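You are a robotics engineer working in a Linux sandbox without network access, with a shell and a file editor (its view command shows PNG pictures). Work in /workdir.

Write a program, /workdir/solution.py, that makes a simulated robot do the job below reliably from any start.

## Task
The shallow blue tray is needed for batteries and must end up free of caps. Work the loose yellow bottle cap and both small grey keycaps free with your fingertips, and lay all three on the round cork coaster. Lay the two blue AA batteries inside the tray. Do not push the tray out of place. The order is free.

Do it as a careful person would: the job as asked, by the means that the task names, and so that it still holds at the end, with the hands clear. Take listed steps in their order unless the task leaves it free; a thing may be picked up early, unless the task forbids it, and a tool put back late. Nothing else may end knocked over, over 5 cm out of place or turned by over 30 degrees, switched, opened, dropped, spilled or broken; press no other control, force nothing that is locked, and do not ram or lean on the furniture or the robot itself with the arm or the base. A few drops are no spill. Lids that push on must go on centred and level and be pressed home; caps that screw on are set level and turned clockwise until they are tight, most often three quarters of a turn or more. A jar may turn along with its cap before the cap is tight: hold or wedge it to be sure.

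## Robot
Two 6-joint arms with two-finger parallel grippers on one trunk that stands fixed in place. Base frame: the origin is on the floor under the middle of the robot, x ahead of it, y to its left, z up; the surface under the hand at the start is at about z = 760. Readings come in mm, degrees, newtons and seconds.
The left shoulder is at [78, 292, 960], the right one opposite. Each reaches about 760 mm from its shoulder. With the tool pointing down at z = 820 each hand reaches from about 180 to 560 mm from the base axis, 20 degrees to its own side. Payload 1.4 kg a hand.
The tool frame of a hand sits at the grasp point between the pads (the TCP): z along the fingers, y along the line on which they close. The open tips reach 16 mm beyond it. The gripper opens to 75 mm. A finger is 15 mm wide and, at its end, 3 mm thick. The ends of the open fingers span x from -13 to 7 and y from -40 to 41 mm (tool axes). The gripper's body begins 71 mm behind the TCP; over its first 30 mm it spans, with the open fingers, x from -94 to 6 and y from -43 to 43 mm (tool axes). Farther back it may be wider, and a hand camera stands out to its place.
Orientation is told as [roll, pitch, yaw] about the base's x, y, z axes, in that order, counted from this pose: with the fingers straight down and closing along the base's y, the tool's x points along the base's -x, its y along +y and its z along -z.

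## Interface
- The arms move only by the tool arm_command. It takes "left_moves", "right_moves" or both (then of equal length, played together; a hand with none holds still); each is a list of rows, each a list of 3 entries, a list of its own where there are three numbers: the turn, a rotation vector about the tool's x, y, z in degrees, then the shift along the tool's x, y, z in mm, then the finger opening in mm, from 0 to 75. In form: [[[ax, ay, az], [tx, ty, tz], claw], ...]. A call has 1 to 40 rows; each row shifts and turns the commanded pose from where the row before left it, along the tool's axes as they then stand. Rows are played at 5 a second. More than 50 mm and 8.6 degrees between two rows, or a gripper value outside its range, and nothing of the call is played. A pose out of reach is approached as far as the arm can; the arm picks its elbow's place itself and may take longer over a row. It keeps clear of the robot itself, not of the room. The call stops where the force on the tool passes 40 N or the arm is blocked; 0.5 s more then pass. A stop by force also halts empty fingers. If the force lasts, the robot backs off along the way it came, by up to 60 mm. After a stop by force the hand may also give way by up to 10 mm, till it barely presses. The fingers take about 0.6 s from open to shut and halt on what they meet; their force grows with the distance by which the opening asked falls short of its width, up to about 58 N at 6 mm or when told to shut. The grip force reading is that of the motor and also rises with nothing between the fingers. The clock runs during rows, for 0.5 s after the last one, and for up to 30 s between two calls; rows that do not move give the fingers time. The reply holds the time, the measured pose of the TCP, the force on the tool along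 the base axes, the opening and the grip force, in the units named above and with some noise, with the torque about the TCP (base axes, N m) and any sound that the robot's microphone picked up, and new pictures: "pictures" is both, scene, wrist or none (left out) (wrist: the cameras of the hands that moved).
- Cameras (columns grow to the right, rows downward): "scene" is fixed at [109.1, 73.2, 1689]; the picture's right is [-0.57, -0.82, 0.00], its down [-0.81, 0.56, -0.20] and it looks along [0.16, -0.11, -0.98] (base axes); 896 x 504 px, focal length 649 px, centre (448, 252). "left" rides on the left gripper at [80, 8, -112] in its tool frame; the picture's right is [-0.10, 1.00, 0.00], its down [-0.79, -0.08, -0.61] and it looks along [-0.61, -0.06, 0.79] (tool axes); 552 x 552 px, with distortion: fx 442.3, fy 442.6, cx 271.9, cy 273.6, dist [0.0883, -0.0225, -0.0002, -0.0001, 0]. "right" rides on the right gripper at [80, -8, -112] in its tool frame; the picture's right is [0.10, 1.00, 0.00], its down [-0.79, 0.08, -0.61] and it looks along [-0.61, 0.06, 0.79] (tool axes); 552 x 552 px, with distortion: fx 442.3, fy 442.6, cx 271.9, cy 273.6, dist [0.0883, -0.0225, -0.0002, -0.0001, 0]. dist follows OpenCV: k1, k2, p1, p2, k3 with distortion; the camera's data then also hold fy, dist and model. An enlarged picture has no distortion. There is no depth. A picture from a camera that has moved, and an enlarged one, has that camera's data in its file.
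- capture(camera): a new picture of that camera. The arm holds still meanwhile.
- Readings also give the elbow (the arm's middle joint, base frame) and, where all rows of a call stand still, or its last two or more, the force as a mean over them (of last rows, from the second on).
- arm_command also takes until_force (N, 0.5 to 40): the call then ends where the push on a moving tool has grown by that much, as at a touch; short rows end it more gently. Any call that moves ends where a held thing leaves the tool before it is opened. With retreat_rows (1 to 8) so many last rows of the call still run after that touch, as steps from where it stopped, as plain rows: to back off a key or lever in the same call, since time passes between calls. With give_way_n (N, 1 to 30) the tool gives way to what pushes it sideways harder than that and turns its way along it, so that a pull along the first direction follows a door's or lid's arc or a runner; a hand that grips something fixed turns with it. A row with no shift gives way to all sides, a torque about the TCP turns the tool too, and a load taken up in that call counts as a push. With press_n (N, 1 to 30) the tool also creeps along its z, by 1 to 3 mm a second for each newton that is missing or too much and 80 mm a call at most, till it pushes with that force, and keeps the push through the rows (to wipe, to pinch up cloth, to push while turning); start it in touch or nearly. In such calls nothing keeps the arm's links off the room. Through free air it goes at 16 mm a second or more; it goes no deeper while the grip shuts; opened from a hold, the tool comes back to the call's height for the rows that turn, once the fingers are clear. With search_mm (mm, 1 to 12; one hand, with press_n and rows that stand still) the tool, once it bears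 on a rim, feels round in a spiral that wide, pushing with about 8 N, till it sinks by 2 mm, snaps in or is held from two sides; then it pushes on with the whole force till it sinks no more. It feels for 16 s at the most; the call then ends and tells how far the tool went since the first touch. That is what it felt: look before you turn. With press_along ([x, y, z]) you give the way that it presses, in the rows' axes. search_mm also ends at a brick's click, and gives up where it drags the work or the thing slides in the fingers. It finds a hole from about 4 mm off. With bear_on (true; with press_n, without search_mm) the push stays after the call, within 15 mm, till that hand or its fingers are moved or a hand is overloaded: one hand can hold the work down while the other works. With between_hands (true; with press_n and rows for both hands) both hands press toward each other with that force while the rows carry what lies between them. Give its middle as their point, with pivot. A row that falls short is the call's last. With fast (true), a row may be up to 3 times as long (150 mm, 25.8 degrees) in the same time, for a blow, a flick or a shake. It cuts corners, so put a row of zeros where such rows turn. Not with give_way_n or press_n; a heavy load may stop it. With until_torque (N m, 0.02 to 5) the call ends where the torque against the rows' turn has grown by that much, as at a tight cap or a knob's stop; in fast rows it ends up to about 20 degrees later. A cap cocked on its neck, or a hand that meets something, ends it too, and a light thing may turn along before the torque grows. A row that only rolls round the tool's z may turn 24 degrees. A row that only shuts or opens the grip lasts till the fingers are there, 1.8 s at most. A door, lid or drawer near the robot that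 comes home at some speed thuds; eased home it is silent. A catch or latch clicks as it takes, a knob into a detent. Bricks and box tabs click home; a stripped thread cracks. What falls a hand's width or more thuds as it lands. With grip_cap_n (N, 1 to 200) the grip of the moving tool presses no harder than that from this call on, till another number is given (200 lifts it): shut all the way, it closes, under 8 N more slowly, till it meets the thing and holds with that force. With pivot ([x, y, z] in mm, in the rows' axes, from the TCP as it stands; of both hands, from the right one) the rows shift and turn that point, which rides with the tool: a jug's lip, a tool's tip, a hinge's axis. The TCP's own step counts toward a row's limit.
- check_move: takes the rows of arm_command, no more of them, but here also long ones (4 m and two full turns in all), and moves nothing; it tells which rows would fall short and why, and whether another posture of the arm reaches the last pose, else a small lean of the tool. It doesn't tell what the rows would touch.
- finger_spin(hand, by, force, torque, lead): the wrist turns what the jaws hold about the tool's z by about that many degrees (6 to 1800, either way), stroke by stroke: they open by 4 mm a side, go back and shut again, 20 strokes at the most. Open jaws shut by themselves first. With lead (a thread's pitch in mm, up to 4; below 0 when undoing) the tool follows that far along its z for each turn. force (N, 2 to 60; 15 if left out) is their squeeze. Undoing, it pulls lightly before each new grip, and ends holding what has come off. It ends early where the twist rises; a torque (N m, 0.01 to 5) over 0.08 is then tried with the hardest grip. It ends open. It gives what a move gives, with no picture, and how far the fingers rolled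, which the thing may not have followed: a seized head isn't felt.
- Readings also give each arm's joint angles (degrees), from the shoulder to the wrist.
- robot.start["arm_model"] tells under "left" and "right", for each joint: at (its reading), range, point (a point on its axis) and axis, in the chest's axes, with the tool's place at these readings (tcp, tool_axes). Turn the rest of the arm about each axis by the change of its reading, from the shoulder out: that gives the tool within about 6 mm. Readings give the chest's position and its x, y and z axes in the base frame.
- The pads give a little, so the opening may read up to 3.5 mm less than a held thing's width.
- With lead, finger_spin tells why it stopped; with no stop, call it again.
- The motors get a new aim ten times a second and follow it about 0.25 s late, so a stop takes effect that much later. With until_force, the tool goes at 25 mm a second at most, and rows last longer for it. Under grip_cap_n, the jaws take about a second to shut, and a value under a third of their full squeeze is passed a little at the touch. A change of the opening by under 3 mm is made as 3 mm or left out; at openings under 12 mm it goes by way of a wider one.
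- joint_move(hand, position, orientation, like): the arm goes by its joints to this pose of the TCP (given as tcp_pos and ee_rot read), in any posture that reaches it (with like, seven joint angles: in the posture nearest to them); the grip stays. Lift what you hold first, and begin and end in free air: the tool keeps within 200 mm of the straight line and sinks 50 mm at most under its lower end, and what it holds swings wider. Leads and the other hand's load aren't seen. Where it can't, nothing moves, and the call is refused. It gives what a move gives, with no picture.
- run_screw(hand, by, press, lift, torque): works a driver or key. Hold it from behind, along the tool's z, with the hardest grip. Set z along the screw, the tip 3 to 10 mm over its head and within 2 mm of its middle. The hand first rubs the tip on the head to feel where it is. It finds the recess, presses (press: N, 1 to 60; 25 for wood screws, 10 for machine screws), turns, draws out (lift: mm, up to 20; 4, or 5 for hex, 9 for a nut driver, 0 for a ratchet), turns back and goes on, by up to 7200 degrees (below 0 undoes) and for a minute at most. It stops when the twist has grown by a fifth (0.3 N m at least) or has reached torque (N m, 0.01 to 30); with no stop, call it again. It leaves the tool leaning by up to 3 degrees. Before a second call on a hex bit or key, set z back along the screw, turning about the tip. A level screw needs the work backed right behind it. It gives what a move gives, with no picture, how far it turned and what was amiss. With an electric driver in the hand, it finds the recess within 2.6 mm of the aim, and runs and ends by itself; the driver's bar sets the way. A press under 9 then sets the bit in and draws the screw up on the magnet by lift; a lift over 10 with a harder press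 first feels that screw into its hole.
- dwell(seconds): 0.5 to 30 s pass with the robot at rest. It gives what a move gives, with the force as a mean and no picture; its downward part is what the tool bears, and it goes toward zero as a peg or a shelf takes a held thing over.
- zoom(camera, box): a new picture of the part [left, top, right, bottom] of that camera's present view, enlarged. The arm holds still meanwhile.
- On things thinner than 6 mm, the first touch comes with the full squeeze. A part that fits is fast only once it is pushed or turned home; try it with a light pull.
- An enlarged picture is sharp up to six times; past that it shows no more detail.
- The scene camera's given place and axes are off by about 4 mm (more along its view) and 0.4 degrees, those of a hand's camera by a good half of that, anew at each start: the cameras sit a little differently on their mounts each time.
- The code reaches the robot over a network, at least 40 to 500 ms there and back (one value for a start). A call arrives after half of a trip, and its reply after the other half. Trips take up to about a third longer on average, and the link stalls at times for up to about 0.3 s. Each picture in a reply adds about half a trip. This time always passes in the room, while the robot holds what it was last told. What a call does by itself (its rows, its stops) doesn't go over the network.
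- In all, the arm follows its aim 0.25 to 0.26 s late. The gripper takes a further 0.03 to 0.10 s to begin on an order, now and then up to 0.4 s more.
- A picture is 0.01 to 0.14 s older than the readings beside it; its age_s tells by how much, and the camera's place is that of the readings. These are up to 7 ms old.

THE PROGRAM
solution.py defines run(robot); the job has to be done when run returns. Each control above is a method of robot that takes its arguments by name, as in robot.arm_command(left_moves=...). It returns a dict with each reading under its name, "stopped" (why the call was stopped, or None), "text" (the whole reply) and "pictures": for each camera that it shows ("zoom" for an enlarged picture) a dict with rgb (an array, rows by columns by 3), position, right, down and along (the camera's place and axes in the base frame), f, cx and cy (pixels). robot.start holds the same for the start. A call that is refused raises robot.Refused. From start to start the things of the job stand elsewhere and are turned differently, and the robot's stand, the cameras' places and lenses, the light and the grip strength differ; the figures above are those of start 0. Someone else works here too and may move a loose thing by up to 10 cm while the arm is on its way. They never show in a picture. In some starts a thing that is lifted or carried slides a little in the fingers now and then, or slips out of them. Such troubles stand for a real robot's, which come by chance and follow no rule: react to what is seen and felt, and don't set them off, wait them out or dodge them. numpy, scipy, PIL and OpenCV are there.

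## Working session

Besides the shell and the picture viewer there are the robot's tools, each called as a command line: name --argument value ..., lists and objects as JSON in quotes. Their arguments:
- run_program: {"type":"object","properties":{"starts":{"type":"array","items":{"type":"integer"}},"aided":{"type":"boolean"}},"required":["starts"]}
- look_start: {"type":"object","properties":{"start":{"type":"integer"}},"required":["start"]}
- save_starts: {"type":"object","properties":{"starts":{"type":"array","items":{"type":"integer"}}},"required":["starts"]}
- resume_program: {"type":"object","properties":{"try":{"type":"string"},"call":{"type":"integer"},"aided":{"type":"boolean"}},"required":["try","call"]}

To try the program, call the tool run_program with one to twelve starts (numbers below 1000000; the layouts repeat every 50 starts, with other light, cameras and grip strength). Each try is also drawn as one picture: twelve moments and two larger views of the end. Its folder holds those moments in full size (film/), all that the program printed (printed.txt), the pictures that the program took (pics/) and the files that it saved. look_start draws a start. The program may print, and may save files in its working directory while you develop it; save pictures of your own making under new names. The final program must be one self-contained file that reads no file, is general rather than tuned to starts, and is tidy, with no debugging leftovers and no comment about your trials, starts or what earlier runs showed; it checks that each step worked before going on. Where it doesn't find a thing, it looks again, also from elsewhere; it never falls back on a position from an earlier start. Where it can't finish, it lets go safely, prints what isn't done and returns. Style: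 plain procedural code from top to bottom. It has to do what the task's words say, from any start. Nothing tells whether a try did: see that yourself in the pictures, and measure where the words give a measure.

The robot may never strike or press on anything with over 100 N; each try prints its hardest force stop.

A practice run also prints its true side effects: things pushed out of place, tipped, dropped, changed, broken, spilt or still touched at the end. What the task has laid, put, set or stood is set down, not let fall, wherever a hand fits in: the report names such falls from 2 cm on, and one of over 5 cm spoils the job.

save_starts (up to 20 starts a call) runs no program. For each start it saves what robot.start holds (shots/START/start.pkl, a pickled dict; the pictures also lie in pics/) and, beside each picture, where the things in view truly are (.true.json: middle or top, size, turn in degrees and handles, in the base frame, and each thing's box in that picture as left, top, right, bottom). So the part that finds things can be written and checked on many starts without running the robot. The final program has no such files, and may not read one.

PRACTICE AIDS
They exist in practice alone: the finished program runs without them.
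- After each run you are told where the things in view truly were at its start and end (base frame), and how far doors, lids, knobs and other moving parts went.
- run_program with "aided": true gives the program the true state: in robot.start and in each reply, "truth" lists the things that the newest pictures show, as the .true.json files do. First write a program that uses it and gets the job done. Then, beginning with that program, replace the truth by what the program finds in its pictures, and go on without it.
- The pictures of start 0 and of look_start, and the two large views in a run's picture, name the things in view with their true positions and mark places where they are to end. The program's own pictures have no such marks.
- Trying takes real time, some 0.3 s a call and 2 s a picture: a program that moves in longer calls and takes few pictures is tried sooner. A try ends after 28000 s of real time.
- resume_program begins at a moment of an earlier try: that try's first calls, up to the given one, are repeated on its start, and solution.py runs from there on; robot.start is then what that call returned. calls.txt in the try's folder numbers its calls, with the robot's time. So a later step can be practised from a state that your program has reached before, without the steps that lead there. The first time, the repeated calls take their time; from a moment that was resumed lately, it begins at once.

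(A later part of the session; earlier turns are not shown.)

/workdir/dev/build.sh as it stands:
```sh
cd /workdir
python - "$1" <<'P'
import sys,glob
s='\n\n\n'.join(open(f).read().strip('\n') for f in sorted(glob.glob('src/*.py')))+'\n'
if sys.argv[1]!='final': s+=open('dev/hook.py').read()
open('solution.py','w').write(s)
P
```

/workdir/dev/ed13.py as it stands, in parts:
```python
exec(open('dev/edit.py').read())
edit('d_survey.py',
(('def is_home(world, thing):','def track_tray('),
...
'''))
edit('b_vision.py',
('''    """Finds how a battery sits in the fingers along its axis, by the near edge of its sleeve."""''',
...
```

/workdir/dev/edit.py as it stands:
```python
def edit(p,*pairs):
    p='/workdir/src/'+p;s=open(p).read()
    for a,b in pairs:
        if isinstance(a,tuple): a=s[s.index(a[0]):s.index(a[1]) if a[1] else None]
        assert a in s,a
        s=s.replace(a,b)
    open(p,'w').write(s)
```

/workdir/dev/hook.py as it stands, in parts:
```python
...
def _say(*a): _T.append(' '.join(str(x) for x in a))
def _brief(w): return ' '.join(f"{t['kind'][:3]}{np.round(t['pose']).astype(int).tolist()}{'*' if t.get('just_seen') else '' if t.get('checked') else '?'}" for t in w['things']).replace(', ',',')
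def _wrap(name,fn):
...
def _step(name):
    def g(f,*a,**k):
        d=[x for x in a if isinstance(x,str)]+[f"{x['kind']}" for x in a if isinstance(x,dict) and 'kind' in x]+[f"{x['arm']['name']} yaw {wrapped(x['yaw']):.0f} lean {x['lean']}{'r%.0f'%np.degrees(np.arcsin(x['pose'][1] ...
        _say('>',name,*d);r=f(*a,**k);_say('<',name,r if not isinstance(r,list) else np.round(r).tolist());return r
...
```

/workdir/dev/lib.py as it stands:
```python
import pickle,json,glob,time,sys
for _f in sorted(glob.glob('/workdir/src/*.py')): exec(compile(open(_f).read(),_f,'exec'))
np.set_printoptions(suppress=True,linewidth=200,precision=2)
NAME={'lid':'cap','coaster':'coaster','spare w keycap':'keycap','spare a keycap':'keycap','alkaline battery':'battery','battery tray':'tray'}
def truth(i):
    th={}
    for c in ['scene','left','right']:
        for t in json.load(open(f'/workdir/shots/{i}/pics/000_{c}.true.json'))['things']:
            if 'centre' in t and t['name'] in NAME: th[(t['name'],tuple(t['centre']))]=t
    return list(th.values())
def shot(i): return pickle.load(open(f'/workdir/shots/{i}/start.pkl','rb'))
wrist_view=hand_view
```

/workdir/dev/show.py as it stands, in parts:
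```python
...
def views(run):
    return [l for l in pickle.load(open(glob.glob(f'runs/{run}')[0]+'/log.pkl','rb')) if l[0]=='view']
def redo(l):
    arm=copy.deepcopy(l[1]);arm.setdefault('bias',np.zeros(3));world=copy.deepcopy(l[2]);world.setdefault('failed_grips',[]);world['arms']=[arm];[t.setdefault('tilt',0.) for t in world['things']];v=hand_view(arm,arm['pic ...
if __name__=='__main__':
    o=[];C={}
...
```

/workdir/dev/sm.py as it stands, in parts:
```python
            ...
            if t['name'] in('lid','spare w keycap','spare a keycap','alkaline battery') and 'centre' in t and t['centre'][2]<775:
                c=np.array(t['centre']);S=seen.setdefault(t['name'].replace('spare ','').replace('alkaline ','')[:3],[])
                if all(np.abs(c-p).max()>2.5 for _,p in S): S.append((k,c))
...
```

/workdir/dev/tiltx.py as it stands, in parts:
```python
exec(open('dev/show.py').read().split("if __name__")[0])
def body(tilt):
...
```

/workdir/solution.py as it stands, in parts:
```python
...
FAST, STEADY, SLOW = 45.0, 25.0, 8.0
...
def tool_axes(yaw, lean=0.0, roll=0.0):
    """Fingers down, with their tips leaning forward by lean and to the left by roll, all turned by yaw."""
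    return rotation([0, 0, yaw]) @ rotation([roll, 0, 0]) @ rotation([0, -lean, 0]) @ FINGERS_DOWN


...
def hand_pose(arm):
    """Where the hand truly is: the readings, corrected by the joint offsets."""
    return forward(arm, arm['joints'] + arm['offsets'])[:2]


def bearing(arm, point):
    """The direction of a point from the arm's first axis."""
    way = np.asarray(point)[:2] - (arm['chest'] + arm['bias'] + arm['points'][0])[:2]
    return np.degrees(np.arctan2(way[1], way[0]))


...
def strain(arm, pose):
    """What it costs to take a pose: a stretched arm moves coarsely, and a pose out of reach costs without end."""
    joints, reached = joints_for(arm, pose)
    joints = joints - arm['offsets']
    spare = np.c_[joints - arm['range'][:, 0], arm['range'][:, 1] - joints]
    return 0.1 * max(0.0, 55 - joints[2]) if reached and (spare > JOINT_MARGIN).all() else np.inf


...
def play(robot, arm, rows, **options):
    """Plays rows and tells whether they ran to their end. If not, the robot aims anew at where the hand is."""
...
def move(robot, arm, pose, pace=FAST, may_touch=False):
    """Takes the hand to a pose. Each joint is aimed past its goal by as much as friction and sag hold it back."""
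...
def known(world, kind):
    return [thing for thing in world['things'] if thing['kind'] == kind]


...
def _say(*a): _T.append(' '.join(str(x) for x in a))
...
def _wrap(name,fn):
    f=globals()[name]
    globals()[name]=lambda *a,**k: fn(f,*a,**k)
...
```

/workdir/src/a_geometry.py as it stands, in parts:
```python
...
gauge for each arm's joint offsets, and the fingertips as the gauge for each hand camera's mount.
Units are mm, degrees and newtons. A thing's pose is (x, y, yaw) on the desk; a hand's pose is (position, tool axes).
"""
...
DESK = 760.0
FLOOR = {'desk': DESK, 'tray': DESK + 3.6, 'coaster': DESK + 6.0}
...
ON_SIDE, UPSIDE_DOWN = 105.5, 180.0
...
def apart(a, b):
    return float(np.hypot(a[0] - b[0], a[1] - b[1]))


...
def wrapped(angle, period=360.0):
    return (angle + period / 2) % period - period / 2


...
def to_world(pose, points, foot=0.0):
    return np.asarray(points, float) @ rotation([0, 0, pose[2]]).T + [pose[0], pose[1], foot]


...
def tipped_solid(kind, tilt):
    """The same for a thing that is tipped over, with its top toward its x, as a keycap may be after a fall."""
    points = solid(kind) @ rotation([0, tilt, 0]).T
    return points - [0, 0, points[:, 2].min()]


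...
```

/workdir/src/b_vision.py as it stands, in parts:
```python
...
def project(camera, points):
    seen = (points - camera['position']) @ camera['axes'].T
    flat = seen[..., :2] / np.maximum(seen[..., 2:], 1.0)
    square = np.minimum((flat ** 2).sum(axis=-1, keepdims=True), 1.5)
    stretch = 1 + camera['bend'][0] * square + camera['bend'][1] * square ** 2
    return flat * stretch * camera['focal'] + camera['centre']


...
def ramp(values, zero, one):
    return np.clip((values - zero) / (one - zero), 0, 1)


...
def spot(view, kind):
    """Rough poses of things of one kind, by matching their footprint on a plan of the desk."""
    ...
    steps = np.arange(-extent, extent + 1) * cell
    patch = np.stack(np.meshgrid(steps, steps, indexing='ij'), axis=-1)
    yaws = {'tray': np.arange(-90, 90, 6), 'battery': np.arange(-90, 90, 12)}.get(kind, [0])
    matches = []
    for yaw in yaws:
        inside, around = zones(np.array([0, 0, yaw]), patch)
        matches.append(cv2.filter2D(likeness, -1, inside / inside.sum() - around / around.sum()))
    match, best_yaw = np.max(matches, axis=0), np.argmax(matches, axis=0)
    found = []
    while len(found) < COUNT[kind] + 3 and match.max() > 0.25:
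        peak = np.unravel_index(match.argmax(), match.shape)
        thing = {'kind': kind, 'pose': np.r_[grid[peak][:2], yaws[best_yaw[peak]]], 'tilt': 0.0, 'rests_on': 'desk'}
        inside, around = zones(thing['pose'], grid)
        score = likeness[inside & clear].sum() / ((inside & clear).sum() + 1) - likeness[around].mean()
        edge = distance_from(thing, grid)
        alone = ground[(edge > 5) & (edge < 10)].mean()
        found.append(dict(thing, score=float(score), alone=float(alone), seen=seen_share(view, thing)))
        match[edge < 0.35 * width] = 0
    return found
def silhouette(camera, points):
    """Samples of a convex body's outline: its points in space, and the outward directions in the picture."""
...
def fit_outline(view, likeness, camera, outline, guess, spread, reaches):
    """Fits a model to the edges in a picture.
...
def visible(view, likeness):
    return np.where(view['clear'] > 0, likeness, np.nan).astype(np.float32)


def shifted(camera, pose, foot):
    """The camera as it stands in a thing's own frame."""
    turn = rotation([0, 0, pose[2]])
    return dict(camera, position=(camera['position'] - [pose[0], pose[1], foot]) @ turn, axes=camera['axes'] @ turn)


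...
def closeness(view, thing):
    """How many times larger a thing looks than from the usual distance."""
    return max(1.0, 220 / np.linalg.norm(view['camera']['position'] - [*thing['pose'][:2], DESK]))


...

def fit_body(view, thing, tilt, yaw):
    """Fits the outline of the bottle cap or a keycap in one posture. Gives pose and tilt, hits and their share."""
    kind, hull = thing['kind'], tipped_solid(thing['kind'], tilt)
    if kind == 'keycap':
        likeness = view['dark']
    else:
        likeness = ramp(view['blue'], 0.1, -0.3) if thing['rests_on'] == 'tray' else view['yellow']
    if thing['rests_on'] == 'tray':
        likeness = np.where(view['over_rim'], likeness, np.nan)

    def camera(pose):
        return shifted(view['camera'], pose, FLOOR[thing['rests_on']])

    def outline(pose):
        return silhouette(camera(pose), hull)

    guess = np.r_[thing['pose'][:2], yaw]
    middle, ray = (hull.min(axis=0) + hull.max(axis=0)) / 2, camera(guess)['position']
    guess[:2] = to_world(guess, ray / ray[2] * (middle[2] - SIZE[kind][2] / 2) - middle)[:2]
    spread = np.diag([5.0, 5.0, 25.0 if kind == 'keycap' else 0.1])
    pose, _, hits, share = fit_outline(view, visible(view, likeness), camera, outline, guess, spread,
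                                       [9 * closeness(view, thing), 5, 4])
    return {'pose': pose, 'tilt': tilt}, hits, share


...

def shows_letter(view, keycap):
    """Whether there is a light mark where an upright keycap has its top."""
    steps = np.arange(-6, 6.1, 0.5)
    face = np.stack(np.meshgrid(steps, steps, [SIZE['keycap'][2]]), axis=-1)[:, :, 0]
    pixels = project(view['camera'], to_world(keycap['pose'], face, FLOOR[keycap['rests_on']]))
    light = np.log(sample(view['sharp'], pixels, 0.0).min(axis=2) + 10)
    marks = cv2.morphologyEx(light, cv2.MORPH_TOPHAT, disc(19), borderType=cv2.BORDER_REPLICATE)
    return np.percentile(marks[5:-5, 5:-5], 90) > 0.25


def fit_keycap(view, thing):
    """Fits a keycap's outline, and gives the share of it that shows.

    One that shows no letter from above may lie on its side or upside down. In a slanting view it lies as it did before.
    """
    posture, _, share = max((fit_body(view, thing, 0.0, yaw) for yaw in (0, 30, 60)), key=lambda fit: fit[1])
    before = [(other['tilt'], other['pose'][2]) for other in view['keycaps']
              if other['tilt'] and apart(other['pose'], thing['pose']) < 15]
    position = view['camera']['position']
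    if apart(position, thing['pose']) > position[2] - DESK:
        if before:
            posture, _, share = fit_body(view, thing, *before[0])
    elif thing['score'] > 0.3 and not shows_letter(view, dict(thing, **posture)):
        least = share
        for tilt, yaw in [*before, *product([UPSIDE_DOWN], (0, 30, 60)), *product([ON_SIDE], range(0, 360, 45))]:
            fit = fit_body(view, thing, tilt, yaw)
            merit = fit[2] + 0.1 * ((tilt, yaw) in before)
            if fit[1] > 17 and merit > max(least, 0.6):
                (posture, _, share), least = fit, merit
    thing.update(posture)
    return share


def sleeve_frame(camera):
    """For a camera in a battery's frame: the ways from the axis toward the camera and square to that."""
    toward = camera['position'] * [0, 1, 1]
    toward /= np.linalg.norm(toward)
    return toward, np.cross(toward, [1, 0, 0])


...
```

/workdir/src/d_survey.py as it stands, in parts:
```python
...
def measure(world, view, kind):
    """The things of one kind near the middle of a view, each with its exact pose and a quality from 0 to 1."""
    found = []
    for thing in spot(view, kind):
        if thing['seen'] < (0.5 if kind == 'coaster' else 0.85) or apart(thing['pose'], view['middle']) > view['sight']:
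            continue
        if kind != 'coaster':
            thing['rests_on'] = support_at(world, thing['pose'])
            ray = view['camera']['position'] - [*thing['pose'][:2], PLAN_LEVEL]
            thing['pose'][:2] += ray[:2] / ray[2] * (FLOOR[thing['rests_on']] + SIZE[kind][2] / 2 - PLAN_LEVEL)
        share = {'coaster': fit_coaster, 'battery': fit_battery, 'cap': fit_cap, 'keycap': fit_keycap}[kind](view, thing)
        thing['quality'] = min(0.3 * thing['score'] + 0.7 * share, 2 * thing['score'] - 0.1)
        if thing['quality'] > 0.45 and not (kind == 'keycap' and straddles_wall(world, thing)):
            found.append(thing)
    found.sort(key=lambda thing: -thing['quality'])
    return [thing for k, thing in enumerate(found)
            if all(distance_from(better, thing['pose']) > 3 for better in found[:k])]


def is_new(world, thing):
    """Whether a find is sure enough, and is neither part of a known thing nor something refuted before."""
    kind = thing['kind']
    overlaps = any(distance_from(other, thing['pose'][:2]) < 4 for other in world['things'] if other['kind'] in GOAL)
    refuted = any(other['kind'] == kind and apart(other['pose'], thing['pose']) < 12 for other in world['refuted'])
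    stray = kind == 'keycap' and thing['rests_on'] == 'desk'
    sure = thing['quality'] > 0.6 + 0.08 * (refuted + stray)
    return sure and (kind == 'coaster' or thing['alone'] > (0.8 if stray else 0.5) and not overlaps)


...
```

View /workdir/dev/v.png

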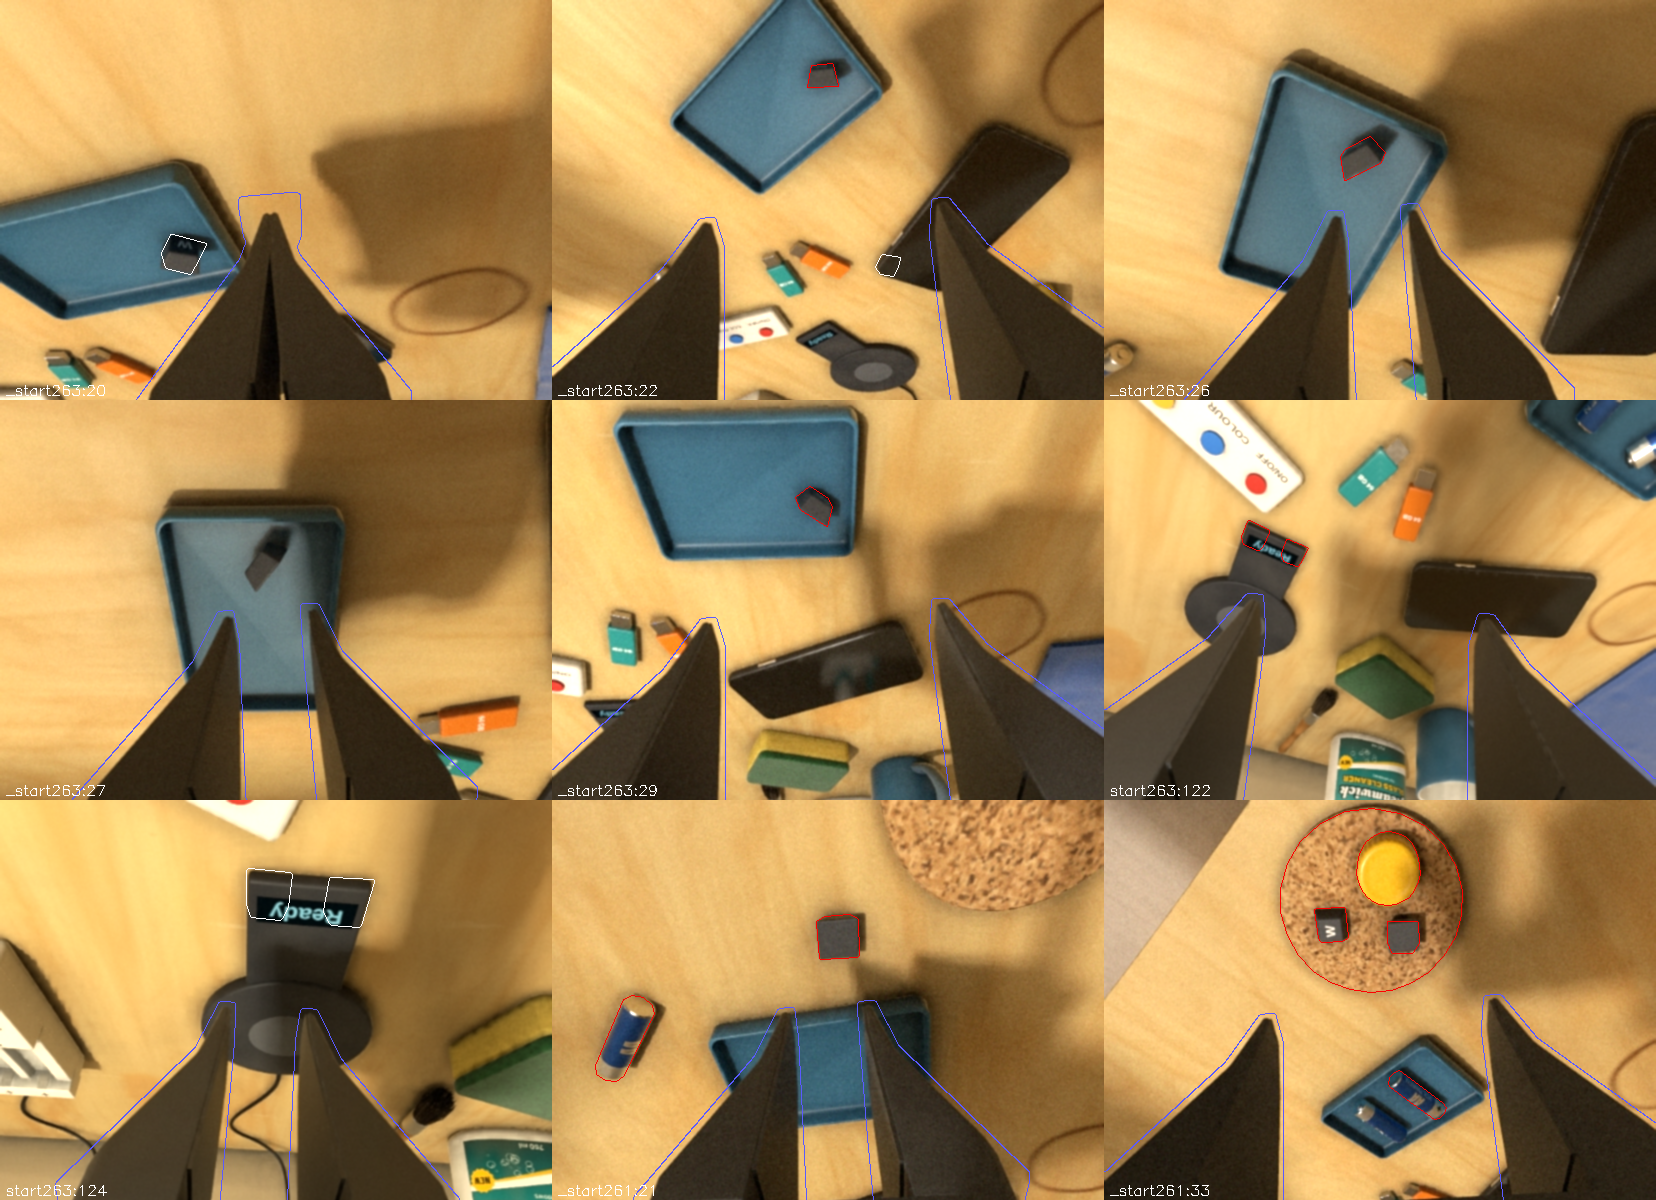

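```bash
cd /workdir && export OMP_NUM_THREADS=1 OPENBLAS_NUM_THREADS=1; cat > dev/kmap.py <<'E'
exec(open('dev/show.py').read().split("if __name__")[0])
o=[];C={}
for a in sys.argv[1:]:
    run,k=a.split(':');C.setdefault(run,None);C[run]=C[run] or views(run);l=C[run][int(k)];arm,world,v=redo(l)
    T=[t for t in l[3] if 'keycap' in t['name'] and 'centre' in t and t['tilt']>20]
    t=min(T,key=lambda t:apart(t['centre'],v['middle']))
    p=project(v['camera'],np.array(t['centre'],float));d=np.linalg.norm(v['camera']['position']-t['centre']);h=int(24*442/d)
    cut=lambda im:cv2.resize(cv2.getRectSubPix(np.clip(im,0,255).astype(np.uint8),(2*h,2*h),tuple(map(float,p))),(200,200),interpolation=cv2.INTER_CUBIC)
    g=lambda m:np.dstack([m]*3)
    im=cut(255*(np.clip(v['sharp'],0,255)/255)**.7);cv2.putText(im,a[-6:],(3,14),0,.5,(255,0,0),1)
    o.append(np.vstack([im,cut(g(v['maps']['keycap']*255)),cut(g((v['dark']+4.4)*110))]))
    print(a,[(np.round(s['pose'][:2]).tolist(),round(s['score'],2),round(s['alone'],2),round(s['seen'],2)) for s in spot(v,'keycap') if apart(s['pose'],t['centre'])<25],[(round(s['quality'],2),s['tilt']) for s in measure(world,v,'keycap') if apart(s['pose'],t['centre'])<25])
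cv2.imwrite('dev/v.png',np.hstack(o)[:,:,::-1])
E
python dev/kmap.py 031_start263:{20,26,27,28} 030_start252:{19,35,68,92}
```

```text
031_start263:20 [([415.0, 27.0], 0.68, 0.99, 1.0)] [(np.float64(0.55), 0.0)]
031_start263:26 [([407.0, 32.0], 0.59, 0.99, 1.0)] [(np.float64(0.65), 105.5)]
031_start263:27 [([382.0, 44.0], 0.35, 0.92, 1.0)] []
031_start263:28 [([408.0, 36.0], 0.6, 0.95, 1.0)] [(np.float64(0.65), 105.5)]
030_start252:19 [([380.0, 36.0], 0.5, 0.75, 1.0)] [(np.float64(0.54), 0.0)]
030_start252:35 [([376.0, 34.0], 0.35, 0.97, 1.0)] []
030_start252:68 [([382.0, 32.0], 0.42, 0.99, 1.0)] [(np.float64(0.73), 105.5)]
030_start252:92 [([384.0, 33.0], 0.43, 0.93, 1.0)] []
```

View /workdir/dev/v.png

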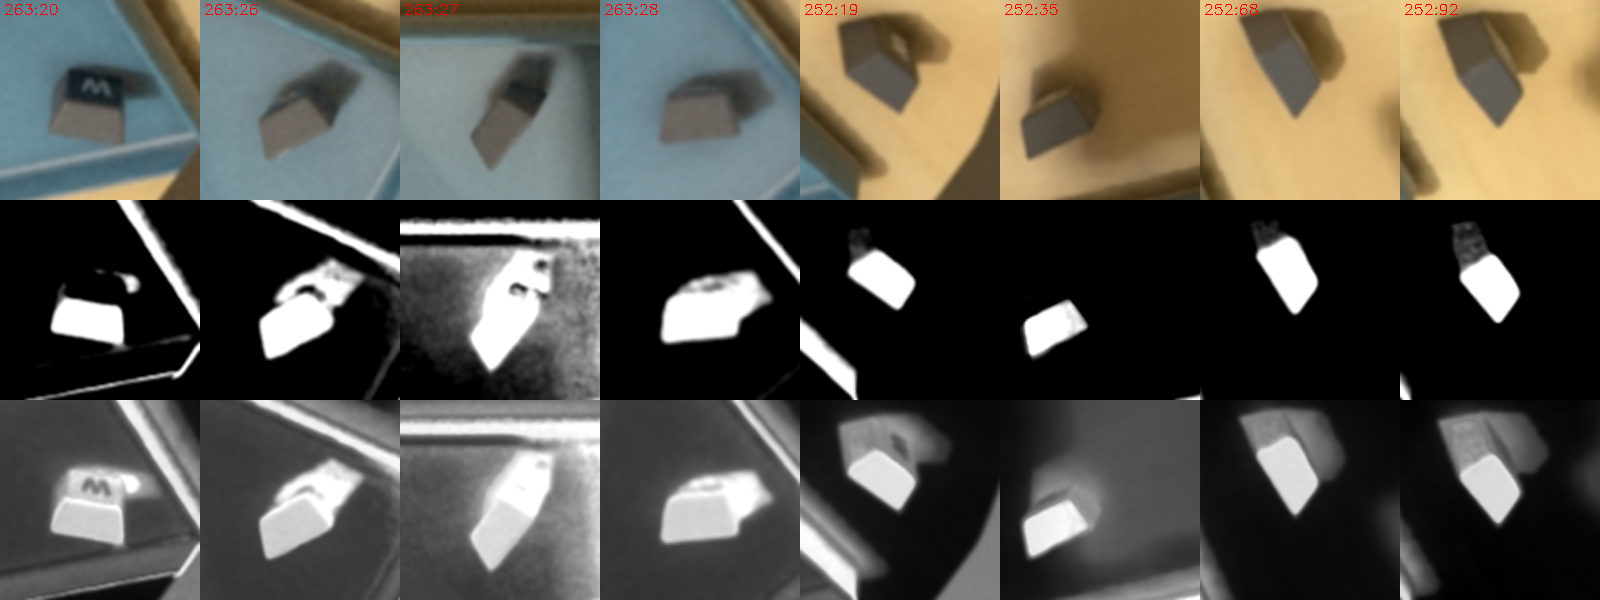

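```bash
cd /workdir && export OMP_NUM_THREADS=1 OPENBLAS_NUM_THREADS=1; python - <<'E'
exec(open('dev/edit.py').read())
edit('b_vision.py',
(('def fit_body(view','def shows_letter('),'''def fit_body(view, thing, guess, tilt=0.0):
    """Fits the outline of the bottle cap or a keycap at one tilt. Gives that with the pose, the hits and their share."""
    kind = thing['kind']
    if kind == 'keycap':
        likeness = view['dark']
    else:
        likeness = ramp(view['blue'], 0.1, -0.3) if thing['rests_on'] == 'tray' else view['yellow']
    if thing['rests_on'] == 'tray':
        likeness = np.where(view['over_rim'], likeness, np.nan)

    def camera(pose):
        return shifted(view['camera'], pose, FLOOR[thing['rests_on']])

    def outline(pose):
        return silhouette(camera(pose), tipped_solid(kind, tilt))

    spread = np.diag([5.0, 5.0, 25.0 if kind == 'keycap' else 0.1])
    pose, _, hits, share = fit_outline(view, visible(view, likeness), camera, outline, guess, spread,
                                       [9 * closeness(view, thing), 5, 4])
    return {'pose': pose, 'tilt': tilt, 'hits': hits, 'share': share}


def fit_cap(view, thing):
    """Fits the bottle cap's outline, and gives the share of it that shows."""
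    thing.update(fit_body(view, thing, thing['pose']))
    return thing['share']


'''),
(('def fit_keycap(view','def sleeve_frame('),'''def tipped_fits(view, keycap, slant):
    """Fits of a keycap upside down and on its side. What shows best of it then is its upper face, high and off centre."""
    fits = [fit_body(view, keycap, np.r_[keycap['pose'][:2] + 3 * slant, yaw], UPSIDE_DOWN) for yaw in (0, 30, 60)]
    for yaw in range(0, 360, 45):
        place = to_world(np.r_[keycap['pose'][:2] + 7 * slant, yaw], [-5, 0, 0])
        fits.append(fit_body(view, keycap, np.r_[place[:2], yaw], ON_SIDE))
    return fits


def fit_keycap(view, thing):
    """Fits a keycap's outline, and gives the share of it that shows.

    One that shows no letter from above may be upside down, if it looks large, or on its side. A very slanting view
    does not tell, so there it is taken to lie as it did before.
    """
    def merit(fit):
        size = (thing['score'] - 0.68) * (fit['tilt'] == UPSIDE_DOWN)
        return fit['share'] + size + 0.1 * any(fit is other for other in as_before)

    best = max((fit_body(view, thing, np.r_[thing['pose'][:2], yaw]) for yaw in (0, 30, 60)), key=lambda fit: fit['hits'])
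    as_before = [fit_body(view, thing, other['pose'], other['tilt']) for other in view['keycaps']
                 if other['tilt'] and apart(other['pose'], thing['pose']) < 20]
    ray = view['camera']['position'] - [*thing['pose'][:2], DESK]
    if np.hypot(*ray[:2]) > ray[2]:
        best = max(as_before, key=merit, default=best)
    elif thing['score'] > 0.3 and not shows_letter(view, dict(thing, **best)):
        sound = [fit for fit in tipped_fits(view, thing, ray[:2] / ray[2]) if fit['hits'] > 17 and fit['share'] > 0.6]
        best = max(as_before + sound + [best], key=merit)
    thing.update(best)
    return best['share']


'''))
edit('d_survey.py',
('''        share = {'coaster': fit_coaster, 'battery': fit_battery, 'cap': fit_cap, 'keycap': fit_keycap}[kind](view, thing)
''','''        share = fit(view, thing)
'''),
('''    found = []
    for thing in spot(view, kind):
''','''    fit = {'coaster': fit_coaster, 'battery': fit_battery, 'cap': fit_cap, 'keycap': fit_keycap}[kind]
    found = []
    for thing in spot(view, kind):
'''),
('(0.8 if stray else 0.5)','(0.87 if stray else 0.5)'))
E
awk 'length>120{print FILENAME": "$0}' src/*.py
cat > dev/tiltz.py <<'E'
exec(open('dev/show.py').read().split("if __name__")[0])
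# posture check of keycap finds against the truth
import collections;N=collections.Counter();step=int(os.environ.get('S',1))
for run in [r.split('/')[-1] for a in sys.argv[1:] for r in sorted(glob.glob('runs/'+a))]:
    o=[]
    for k,l in enumerate(views(run)):
        T=[t for t in l[3] or [] if 'keycap' in t['name'] and 'centre' in t and t['centre'][2]<776]
        if not l[1]['gauged'] or (k>45 and k%step): continue
        arm,world,v=redo(l)
        for f in measure(world,v,'keycap'):
            t=min(T,key=lambda t:apart(t['centre'],f['pose']),default=None)
            if t is None or apart(t['centre'],f['pose'])>16:
                if is_new(world,f) : o.append(f"JUNK@{k}{np.round(f['pose'][:2]).astype(int).tolist()}T{f['tilt']:.0f}q{f['quality']:.2f}a{f['alone']:.2f}")
                continue
            a=min((0,105.5,180),key=lambda x:abs(x-t['tilt']));N[a,f['tilt']]+=1
            if a!=f['tilt']: o.append(f"@{k}:{a:.0f}>{f['tilt']:.0f}q{f['quality']:.2f}")
            elif a==105.5:
                e=abs(wrapped(f['pose'][2]-t['yaw'],90));N['sideyaw',e<8]+=1
    print(run,*o,flush=True)
print(dict(N))
E
time S=4 python dev/tiltz.py '031_start26[1-3]' '030_start25[2-5]'
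```

```text
src/b_vision.py:     """Fits the outline of the bottle cap or a keycap at one tilt. Gives that with the pose, the hits and their share."""
src/b_vision.py:     """Fits of a keycap upside down and on its side. What shows best of it then is its upper face, high and off centre."""
src/b_vision.py:     best = max((fit_body(view, thing, np.r_[thing['pose'][:2], yaw]) for yaw in (0, 30, 60)), key=lambda fit: fit['hits'])
031_start261
031_start262 JUNK@5[451, 71]T0q0.95a1.00 JUNK@5[420, 71]T0q0.95a1.00 JUNK@10[450, 68]T0q0.84a0.64
031_start263 @20:106>0q0.55 @22:106>0q0.49 @36:106>0q0.66 @72:106>0q0.47 @92:106>0q0.61
030_start252 @19:106>0q0.54 @24:106>0q0.56 @42:106>0q0.68 @80:106>0q0.64
030_start253
030_start254 JUNK@33[428, 94]T180q0.83a1.00
030_start255 JUNK@17[350, 66]T0q0.64a0.88 JUNK@18[360, 58]T106q0.62a0.82 JUNK@28[630, 62]T106q0.71a0.92 @108:180>0q0.54 @140:180>0q0.56 JUNK@172[374, 181]T180q0.78a0.90 @296:180>0q0.68 @300:180>0q0.69 @304:180>0q0.72 @308:180>0q0.72 @312:180>0q0.62 @316:180>0q0.66 JUNK@320[465, 134]T180q0.84a0.91 JUNK@324[455, 136]T180q0.70a0.95 @340:180>0q0.58 @344:180>0q0.58 @348:180>0q0.65
{(0, 0.0): 162, (180, 180.0): 29, (105.5, 0.0): 9, (105.5, 105.5): 44, ('sideyaw', np.True_): 43, ('sideyaw', np.False_): 1, (180, 0.0): 11}
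real	3m12.143s
user	2m56.715s
sys	0m1.900s
```

```bash
cd /workdir && export OMP_NUM_THREADS=1 OPENBLAS_NUM_THREADS=1; python - <<'E'
exec(open('dev/edit.py').read())
edit('b_vision.py',
('''    """Fits the outline of the bottle cap or a keycap at one tilt. Gives that with the pose, the hits and their share."""''',
'''    """Fits the outline of the bottle cap or a keycap at one tilt."""'''),
('''    """Fits of a keycap upside down and on its side. What shows best of it then is its upper face, high and off centre."""''',
'''    """Fits of a keycap upside down and on its side. What was spotted of it then is its upper face."""'''),
('''    best = max((fit_body(view, thing, np.r_[thing['pose'][:2], yaw]) for yaw in (0, 30, 60)), key=lambda fit: fit['hits'])
''','''    upright = [fit_body(view, thing, np.r_[thing['pose'][:2], yaw]) for yaw in (0, 30, 60)]
    best = max(upright, key=lambda fit: fit['hits'])
'''),
('''max(as_before + sound + [best], key=merit)''','''max(as_before + sound, key=merit, default=best)'''))
E
python dev/show.py 030_start255:{18,28,172,304,320} 030_start254:33
```

```text
030_start255:18 key[443, 138, 3] q0.69 s0.73 a0.60 v0.88; key[360, 58, 277]T105 q0.62 s0.47 a0.82 v1.00
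030_start255:28 key[630, 62, 346]T105 q0.71 s0.50 a0.92 v1.00; key[653, 51, 58] q0.48 s0.49 a0.82 v1.00; key[671, 45, -1] q0.47 s0.56 a0.73 v1.00
030_start255:172 coa[399, 109, 0] q0.56 s0.66 a0.99 v1.00; cap[391, 91, 0] q0.70 s0.93 a1.00 v1.00; key[374, 181, -20]T180 q0.78 s0.79 a0.90 v1.00; key[387, 128, 57] q0.64 s0.77 a0.97 v1.00
030_start255:304 key[361, 111, 56]T180 q0.79 s0.73 a0.69 v0.97; key[361, 176, -2] q0.72 s0.85 a1.00 v1.00
030_start255:320 cap[396, 85, 0] q0.57 s0.91 a0.95 v1.00; key[465, 134, 20]T180 q0.84 s0.77 a0.91 v1.00
030_start254:33 coa[443, 245, 0] q0.92 s0.90 a0.83 v0.98; cap[431, 263, 0] q0.91 s0.97 a1.00 v1.00; key[464, 247, -7] q0.89 s0.69 a1.00 v1.00; key[428, 94, -41]T180 q0.83 s0.78 a1.00 v1.00
```

View /workdir/dev/v.png

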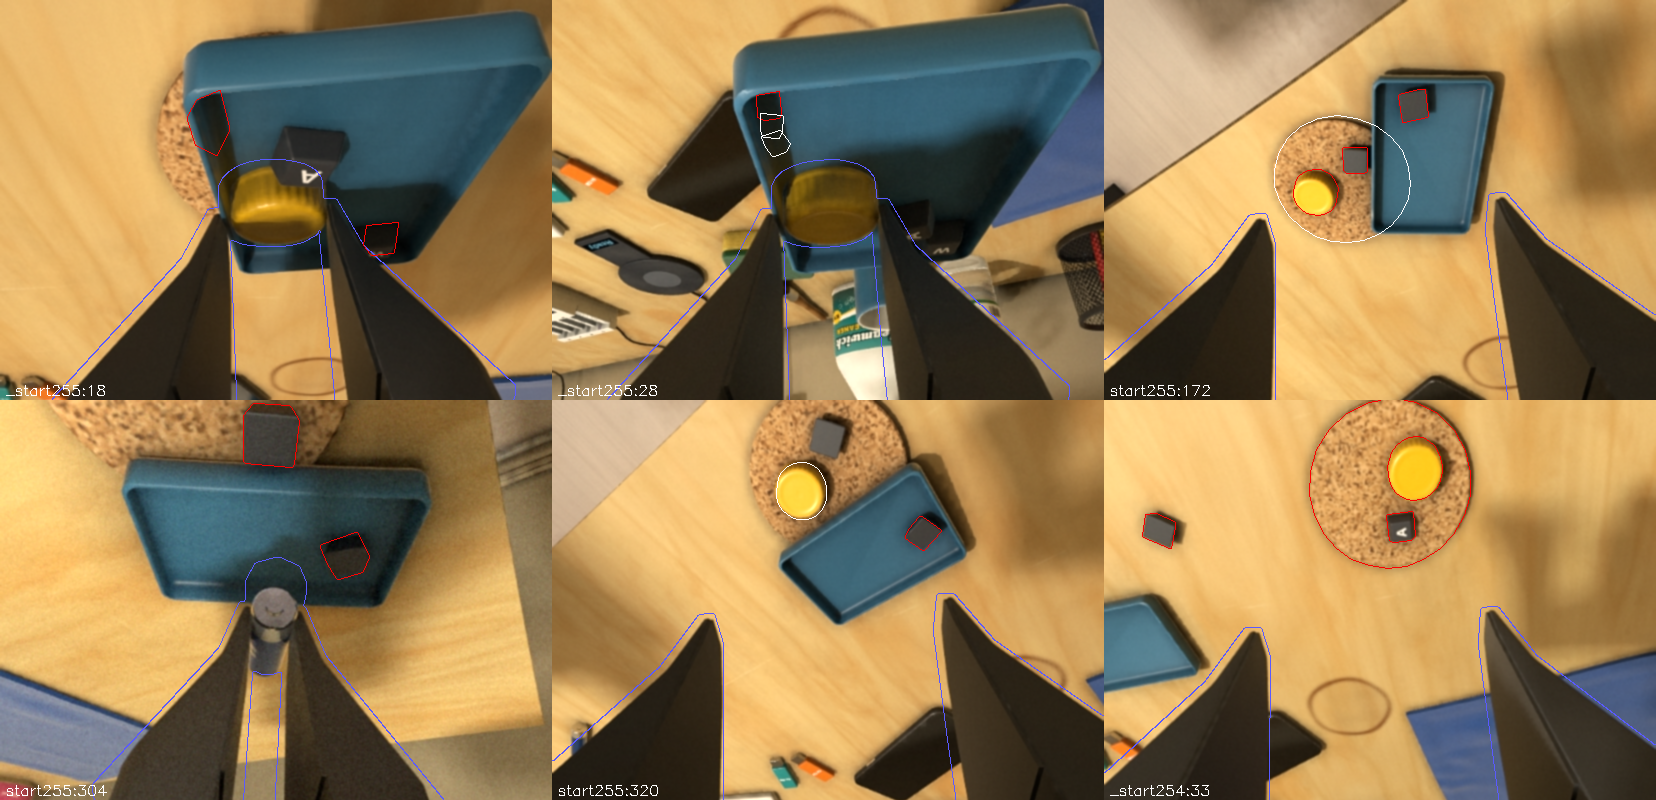

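```bash
cd /workdir && python - <<'E'
p='dev/hook.py';s=open(p).read()
s=s.replace("""{np.round(t['pose']).astype(int).tolist()}{'*'""","""{np.round(t['pose']).astype(int).tolist()}{'T%d'%t['tilt'] if t['tilt'] else ''}{'*'""")
s=s.replace("""lean {x['lean']}{'r%.0f'""","""lean {x['lean']}{'R' if abs(np.degrees(np.arcsin(x['pose'][1][2,0]))+x['lean'])>30 else ''}{'r%.0f'""")
open(p,'w').write(s)
p='dev/sm.py';s=open(p).read()
s=s.replace("""c=np.array(t['centre']);S=""","""c=np.array(t['centre']+([t['tilt']] if 'bat' not in t['name'] else []));S=""")
open(p,'w').write(s)
E
bash dev/build.sh dev; grep -n "left the tool" runs/031_start26[13]/calls.txt | cut -c1-200; sed -n 62,66p runs/031_start261/calls.txt | cut -c1-160;  sed -n 90,94p runs/031_start263/calls.txt | cut -c1-160
```

```text
62 96.3 s arm_command
63 97.8 s arm_command
64 98.6 s arm_command
65 100.2 s arm_command
66 101.5 s arm_command
90 130.8 s check_move
91 131.0 s check_move
92 131.2 s check_move
93 131.5 s check_move
94 133.6 s arm_command
```

```bash
cd /workdir && awk '$2>108 && $2<118' runs/031_start261/calls.txt; echo; awk '$2>156 && $2<166' runs/031_start263/calls.txt
```

```text
71 109.3 s arm_command
72 109.6 s check_move
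73 111.9 s arm_command
74 112.8 s arm_command
75 113.2 s check_move
76 114.9 s arm_command
77 115.8 s arm_command
78 116.7 s check_move
79 116.9 s check_move
80 117.1 s check_move
81 117.3 s check_move

108 157.5 s arm_command
109 157.7 s check_move
110 159.5 s arm_command
111 160.4 s arm_command
112 162.5 s arm_command
113 163.4 s arm_command
```

resume_program --try "031_start261" --call 77 --aided true

```text
start 261: the program ran to its end; ended at 423 s after 184 calls; force stops 0; side effects: none; picture: runs/032_start261/film.png
truly, at the start (base frame, mm): lid middle [450.0, -25.0, 770.0], turned 180.0 degrees; coaster middle [327.0, 90.0, 763.0], turned 68.0 degrees; spare w keycap middle [465.0, 28.0, 768.0], turned 180.0 degrees; spare a keycap middle [435.0, 28.0, 768.0], turned 180.0 degrees; alkaline battery middle [484.0, -262.0, 767.0], turned 70.0 degrees; battery tray top [450.0, 0.0, 763.0], turned 180.0 degrees; alkaline battery middle [411.0, -98.0, 767.0], turned 136.0 degrees; battery tray middle [450.0, 0.0, 767.0], turned 180.0 degrees; teal memory stick middle [564.0, -110.0, 764.0], turned -108.0 degrees; orange memory stick middle [572.0, -73.0, 764.0], turned -76.0 degrees; remote dim key middle [582.0, -238.0, 771.0], slid to -0.0 (shut 0.0, open 2.0); light strip remote middle [590.0, -205.0, 765.0], turned 180.0 degrees; remote colour key middle [595.0, -207.0, 771.0], slid to -0.0 (shut 0.0, open 2.0); remote power key middle [607.0, -177.0, 771.0], slid to -0.0 (shut 0.0, open 2.0); mobile phone middle [615.0, 37.0, 764.0], turned -156.0 degrees
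truly, at the end (base frame, mm): lid middle [315.0, 113.0, 772.0], turned -129.0 degrees; coaster middle [327.0, 90.0, 763.0], turned 68.0 degrees; spare w keycap middle [316.0, 68.0, 770.0], turned 140.0 degrees; spare a keycap middle [353.0, 88.0, 770.0], turned -125.0 degrees; alkaline battery middle [450.0, -25.0, 771.0], turned 0.0 degrees; battery tray top [450.0, 0.0, 763.0], turned 180.0 degrees; alkaline battery middle [450.0, 23.0, 771.0], turned 180.0 degrees; remote dim key middle [582.0, -238.0, 771.0], slid to -0.0 (shut 0.0, open 2.0); light strip remote middle [590.0, -205.0, 765.0], turned 180.0 degrees; remote colour key middle [595.0, -207.0, 771.0], slid to -0.0 (shut 0.0, open 2.0); battery tray middle [450.0, 0.0, 767.0], turned 180.0 degrees; teal memory stick middle [564.0, -110.0, 764.0], turned -108.0 degrees
truly, parts that move: remote dim key slides from 0 (shut) to 2 (open) mm: -0 at the start, -0 to -0 on the way, -0 at the end; remote colour key slides from 0 (shut) to 2 (open) mm: -0 at the start, -0 to -0 on the way, -0 at the end; remote power key slides from 0 (shut) to 2 (open) mm: -0 at the start, -0 to -0 on the way, -0 at the end
Done.
```

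resume_program --try "031_start263" --call 113 --aided true

```text
start 263: the program ran to its end; ended at 368 s after 123 calls; force stops 0; side effects: none; picture: runs/033_start263/film.png
truly, at the start (base frame, mm): lid middle [400.0, -25.0, 770.0], turned 180.0 degrees; coaster middle [283.0, 175.0, 763.0], turned 74.0 degrees; spare w keycap middle [415.0, 28.0, 768.0], turned 180.0 degrees; spare a keycap middle [385.0, 28.0, 768.0], turned 180.0 degrees; alkaline battery middle [462.0, -182.0, 767.0], turned 1.0 degrees; battery tray top [400.0, 0.0, 763.0], turned 180.0 degrees; alkaline battery middle [311.0, -173.0, 767.0], turned -121.0 degrees; battery tray middle [400.0, 0.0, 767.0], turned 180.0 degrees; remote dim key middle [532.0, -238.0, 771.0], slid to -0.0 (shut 0.0, open 2.0); teal memory stick middle [514.0, -110.0, 764.0], turned -108.0 degrees; remote colour key middle [545.0, -207.0, 771.0], slid to -0.0 (shut 0.0, open 2.0); light strip remote middle [540.0, -205.0, 765.0], turned 180.0 degrees; remote power key middle [557.0, -176.0, 771.0], slid to -0.0 (shut 0.0, open 2.0); orange memory stick middle [522.0, -73.0, 764.0], turned -76.0 degrees; mobile phone middle [565.0, 37.0, 764.0], turned -156.0 degrees; wireless charging pad middle [672.0, -150.0, 764.0], turned 180.0 degrees
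truly, at the end (base frame, mm): lid middle [271.0, 195.0, 772.0], turned -122.0 degrees; coaster middle [283.0, 175.0, 763.0], turned 74.0 degrees; spare w keycap middle [308.0, 179.0, 770.0], turned -10.0 degrees; spare a keycap middle [271.0, 154.0, 770.0], turned 153.0 degrees; alkaline battery middle [400.0, 19.0, 771.0], turned 0.0 degrees; battery tray top [400.0, 1.0, 763.0], turned -180.0 degrees; alkaline battery middle [398.0, -20.0, 771.0], turned -180.0 degrees; remote dim key middle [532.0, -238.0, 771.0], slid to -0.0 (shut 0.0, open 2.0); light strip remote middle [540.0, -205.0, 765.0], turned 180.0 degrees; remote colour key middle [545.0, -207.0, 771.0], slid to -0.0 (shut 0.0, open 2.0); remote power key middle [557.0, -176.0, 771.0], slid to -0.0 (shut 0.0, open 2.0); teal memory stick middle [514.0, -110.0, 764.0], turned -108.0 degrees; battery tray middle [400.0, 1.0, 767.0], turned -180.0 degrees; orange memory stick middle [522.0, -73.0, 764.0], turned -76.0 degrees; spare drive middle [559.0, -493.0, 763.0], turned 22.0 degrees
truly, parts that move: remote dim key slides from 0 (shut) to 2 (open) mm: -0 at the start, -0 to -0 on the way, -0 at the end; remote colour key slides from 0 (shut) to 2 (open) mm: -0 at the start, -0 to -0 on the way, -0 at the end; remote power key slides from 0 (shut) to 2 (open) mm: -0 at the start, -0 to -0 on the way, -0 at the end; bay 1 contact spring slides from 0 (shut) to 3 (open) mm: -0 at the start, -0 to -0 on the way, -0 at the end
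Done.
```

```bash
cd /workdir && export OMP_NUM_THREADS=1 OPENBLAS_NUM_THREADS=1; python dev/sm.py '032*' '033*' | cut -c1-900; cat > dev/fault3.py <<'E'

def _fault3(f,robot,world,arm):
    rng=_S.setdefault('rng',np.random.default_rng(int(abs(np.sum(robot.start['left_tcp_pos']))*10)))
    load=arm['load']
    if load['kind']=='keycap' and _S.get('drops',0)<3 and load['thing']['rests_on']!='coaster' and rng.random()<.8:
        _S['drops']=_S.get('drops',0)+1
        p,ax=hand_pose(arm);c=known(world,'coaster')[0]['pose'];u=rng.choice([rng.uniform(0,.15),rng.uniform(0,.9)])
        q=np.r_[p[:2]+u*(c[:2]-p[:2]),p[2]+5]
        for _ in range(30):
            a=tool_axes(bearing(arm,q)+rng.uniform(-100,100),rng.uniform(-28,40),rng.uniform(-15,15))
            if strain(arm,(q,a))<np.inf and abs((a.T@[0,0,1.])@(ax.T@[0,0,1.]))<.85:break
        else: a=ax
        move(robot,arm,(q,a),STEADY);z=[0.,0.,0.];_say('   !! DROP keycap')
        play(robot,arm,[[z,z,30.]]*4+[[z,z,0.]]*8);arm['aim']=arm['joints']
    return f(robot,world,arm)
_wrap('lay',_fault3)
E
bash dev/build.sh dev; cat dev/fault3.py >> solution.py
```

```text
032:261 V32 | keyl-28R g16.9/1.3 r16.6/10.7 i | keyl19 g14.3/9.7 r25.2/12.0 g14.8/9.2 r14.8/11.9 i | batr12 g13.8/-0.3 r13.8/9.0 i | batr5 g13.8/-0.5 r13.8/8.9 i | keyl40R g16.9/10.4 r16.9/9.3 i i 
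    a k: @0[375,18,764,180] @14[349,87,773,106] @31[353,88,770,0]
033:263 V23 | keyl-28R g17.0/7.5 r17.0/10.1 i | batr5 g13.8/0.9 r13.8/7.9 i | batr5 g13.8/-1.2 r13.8/6.6 i i
```

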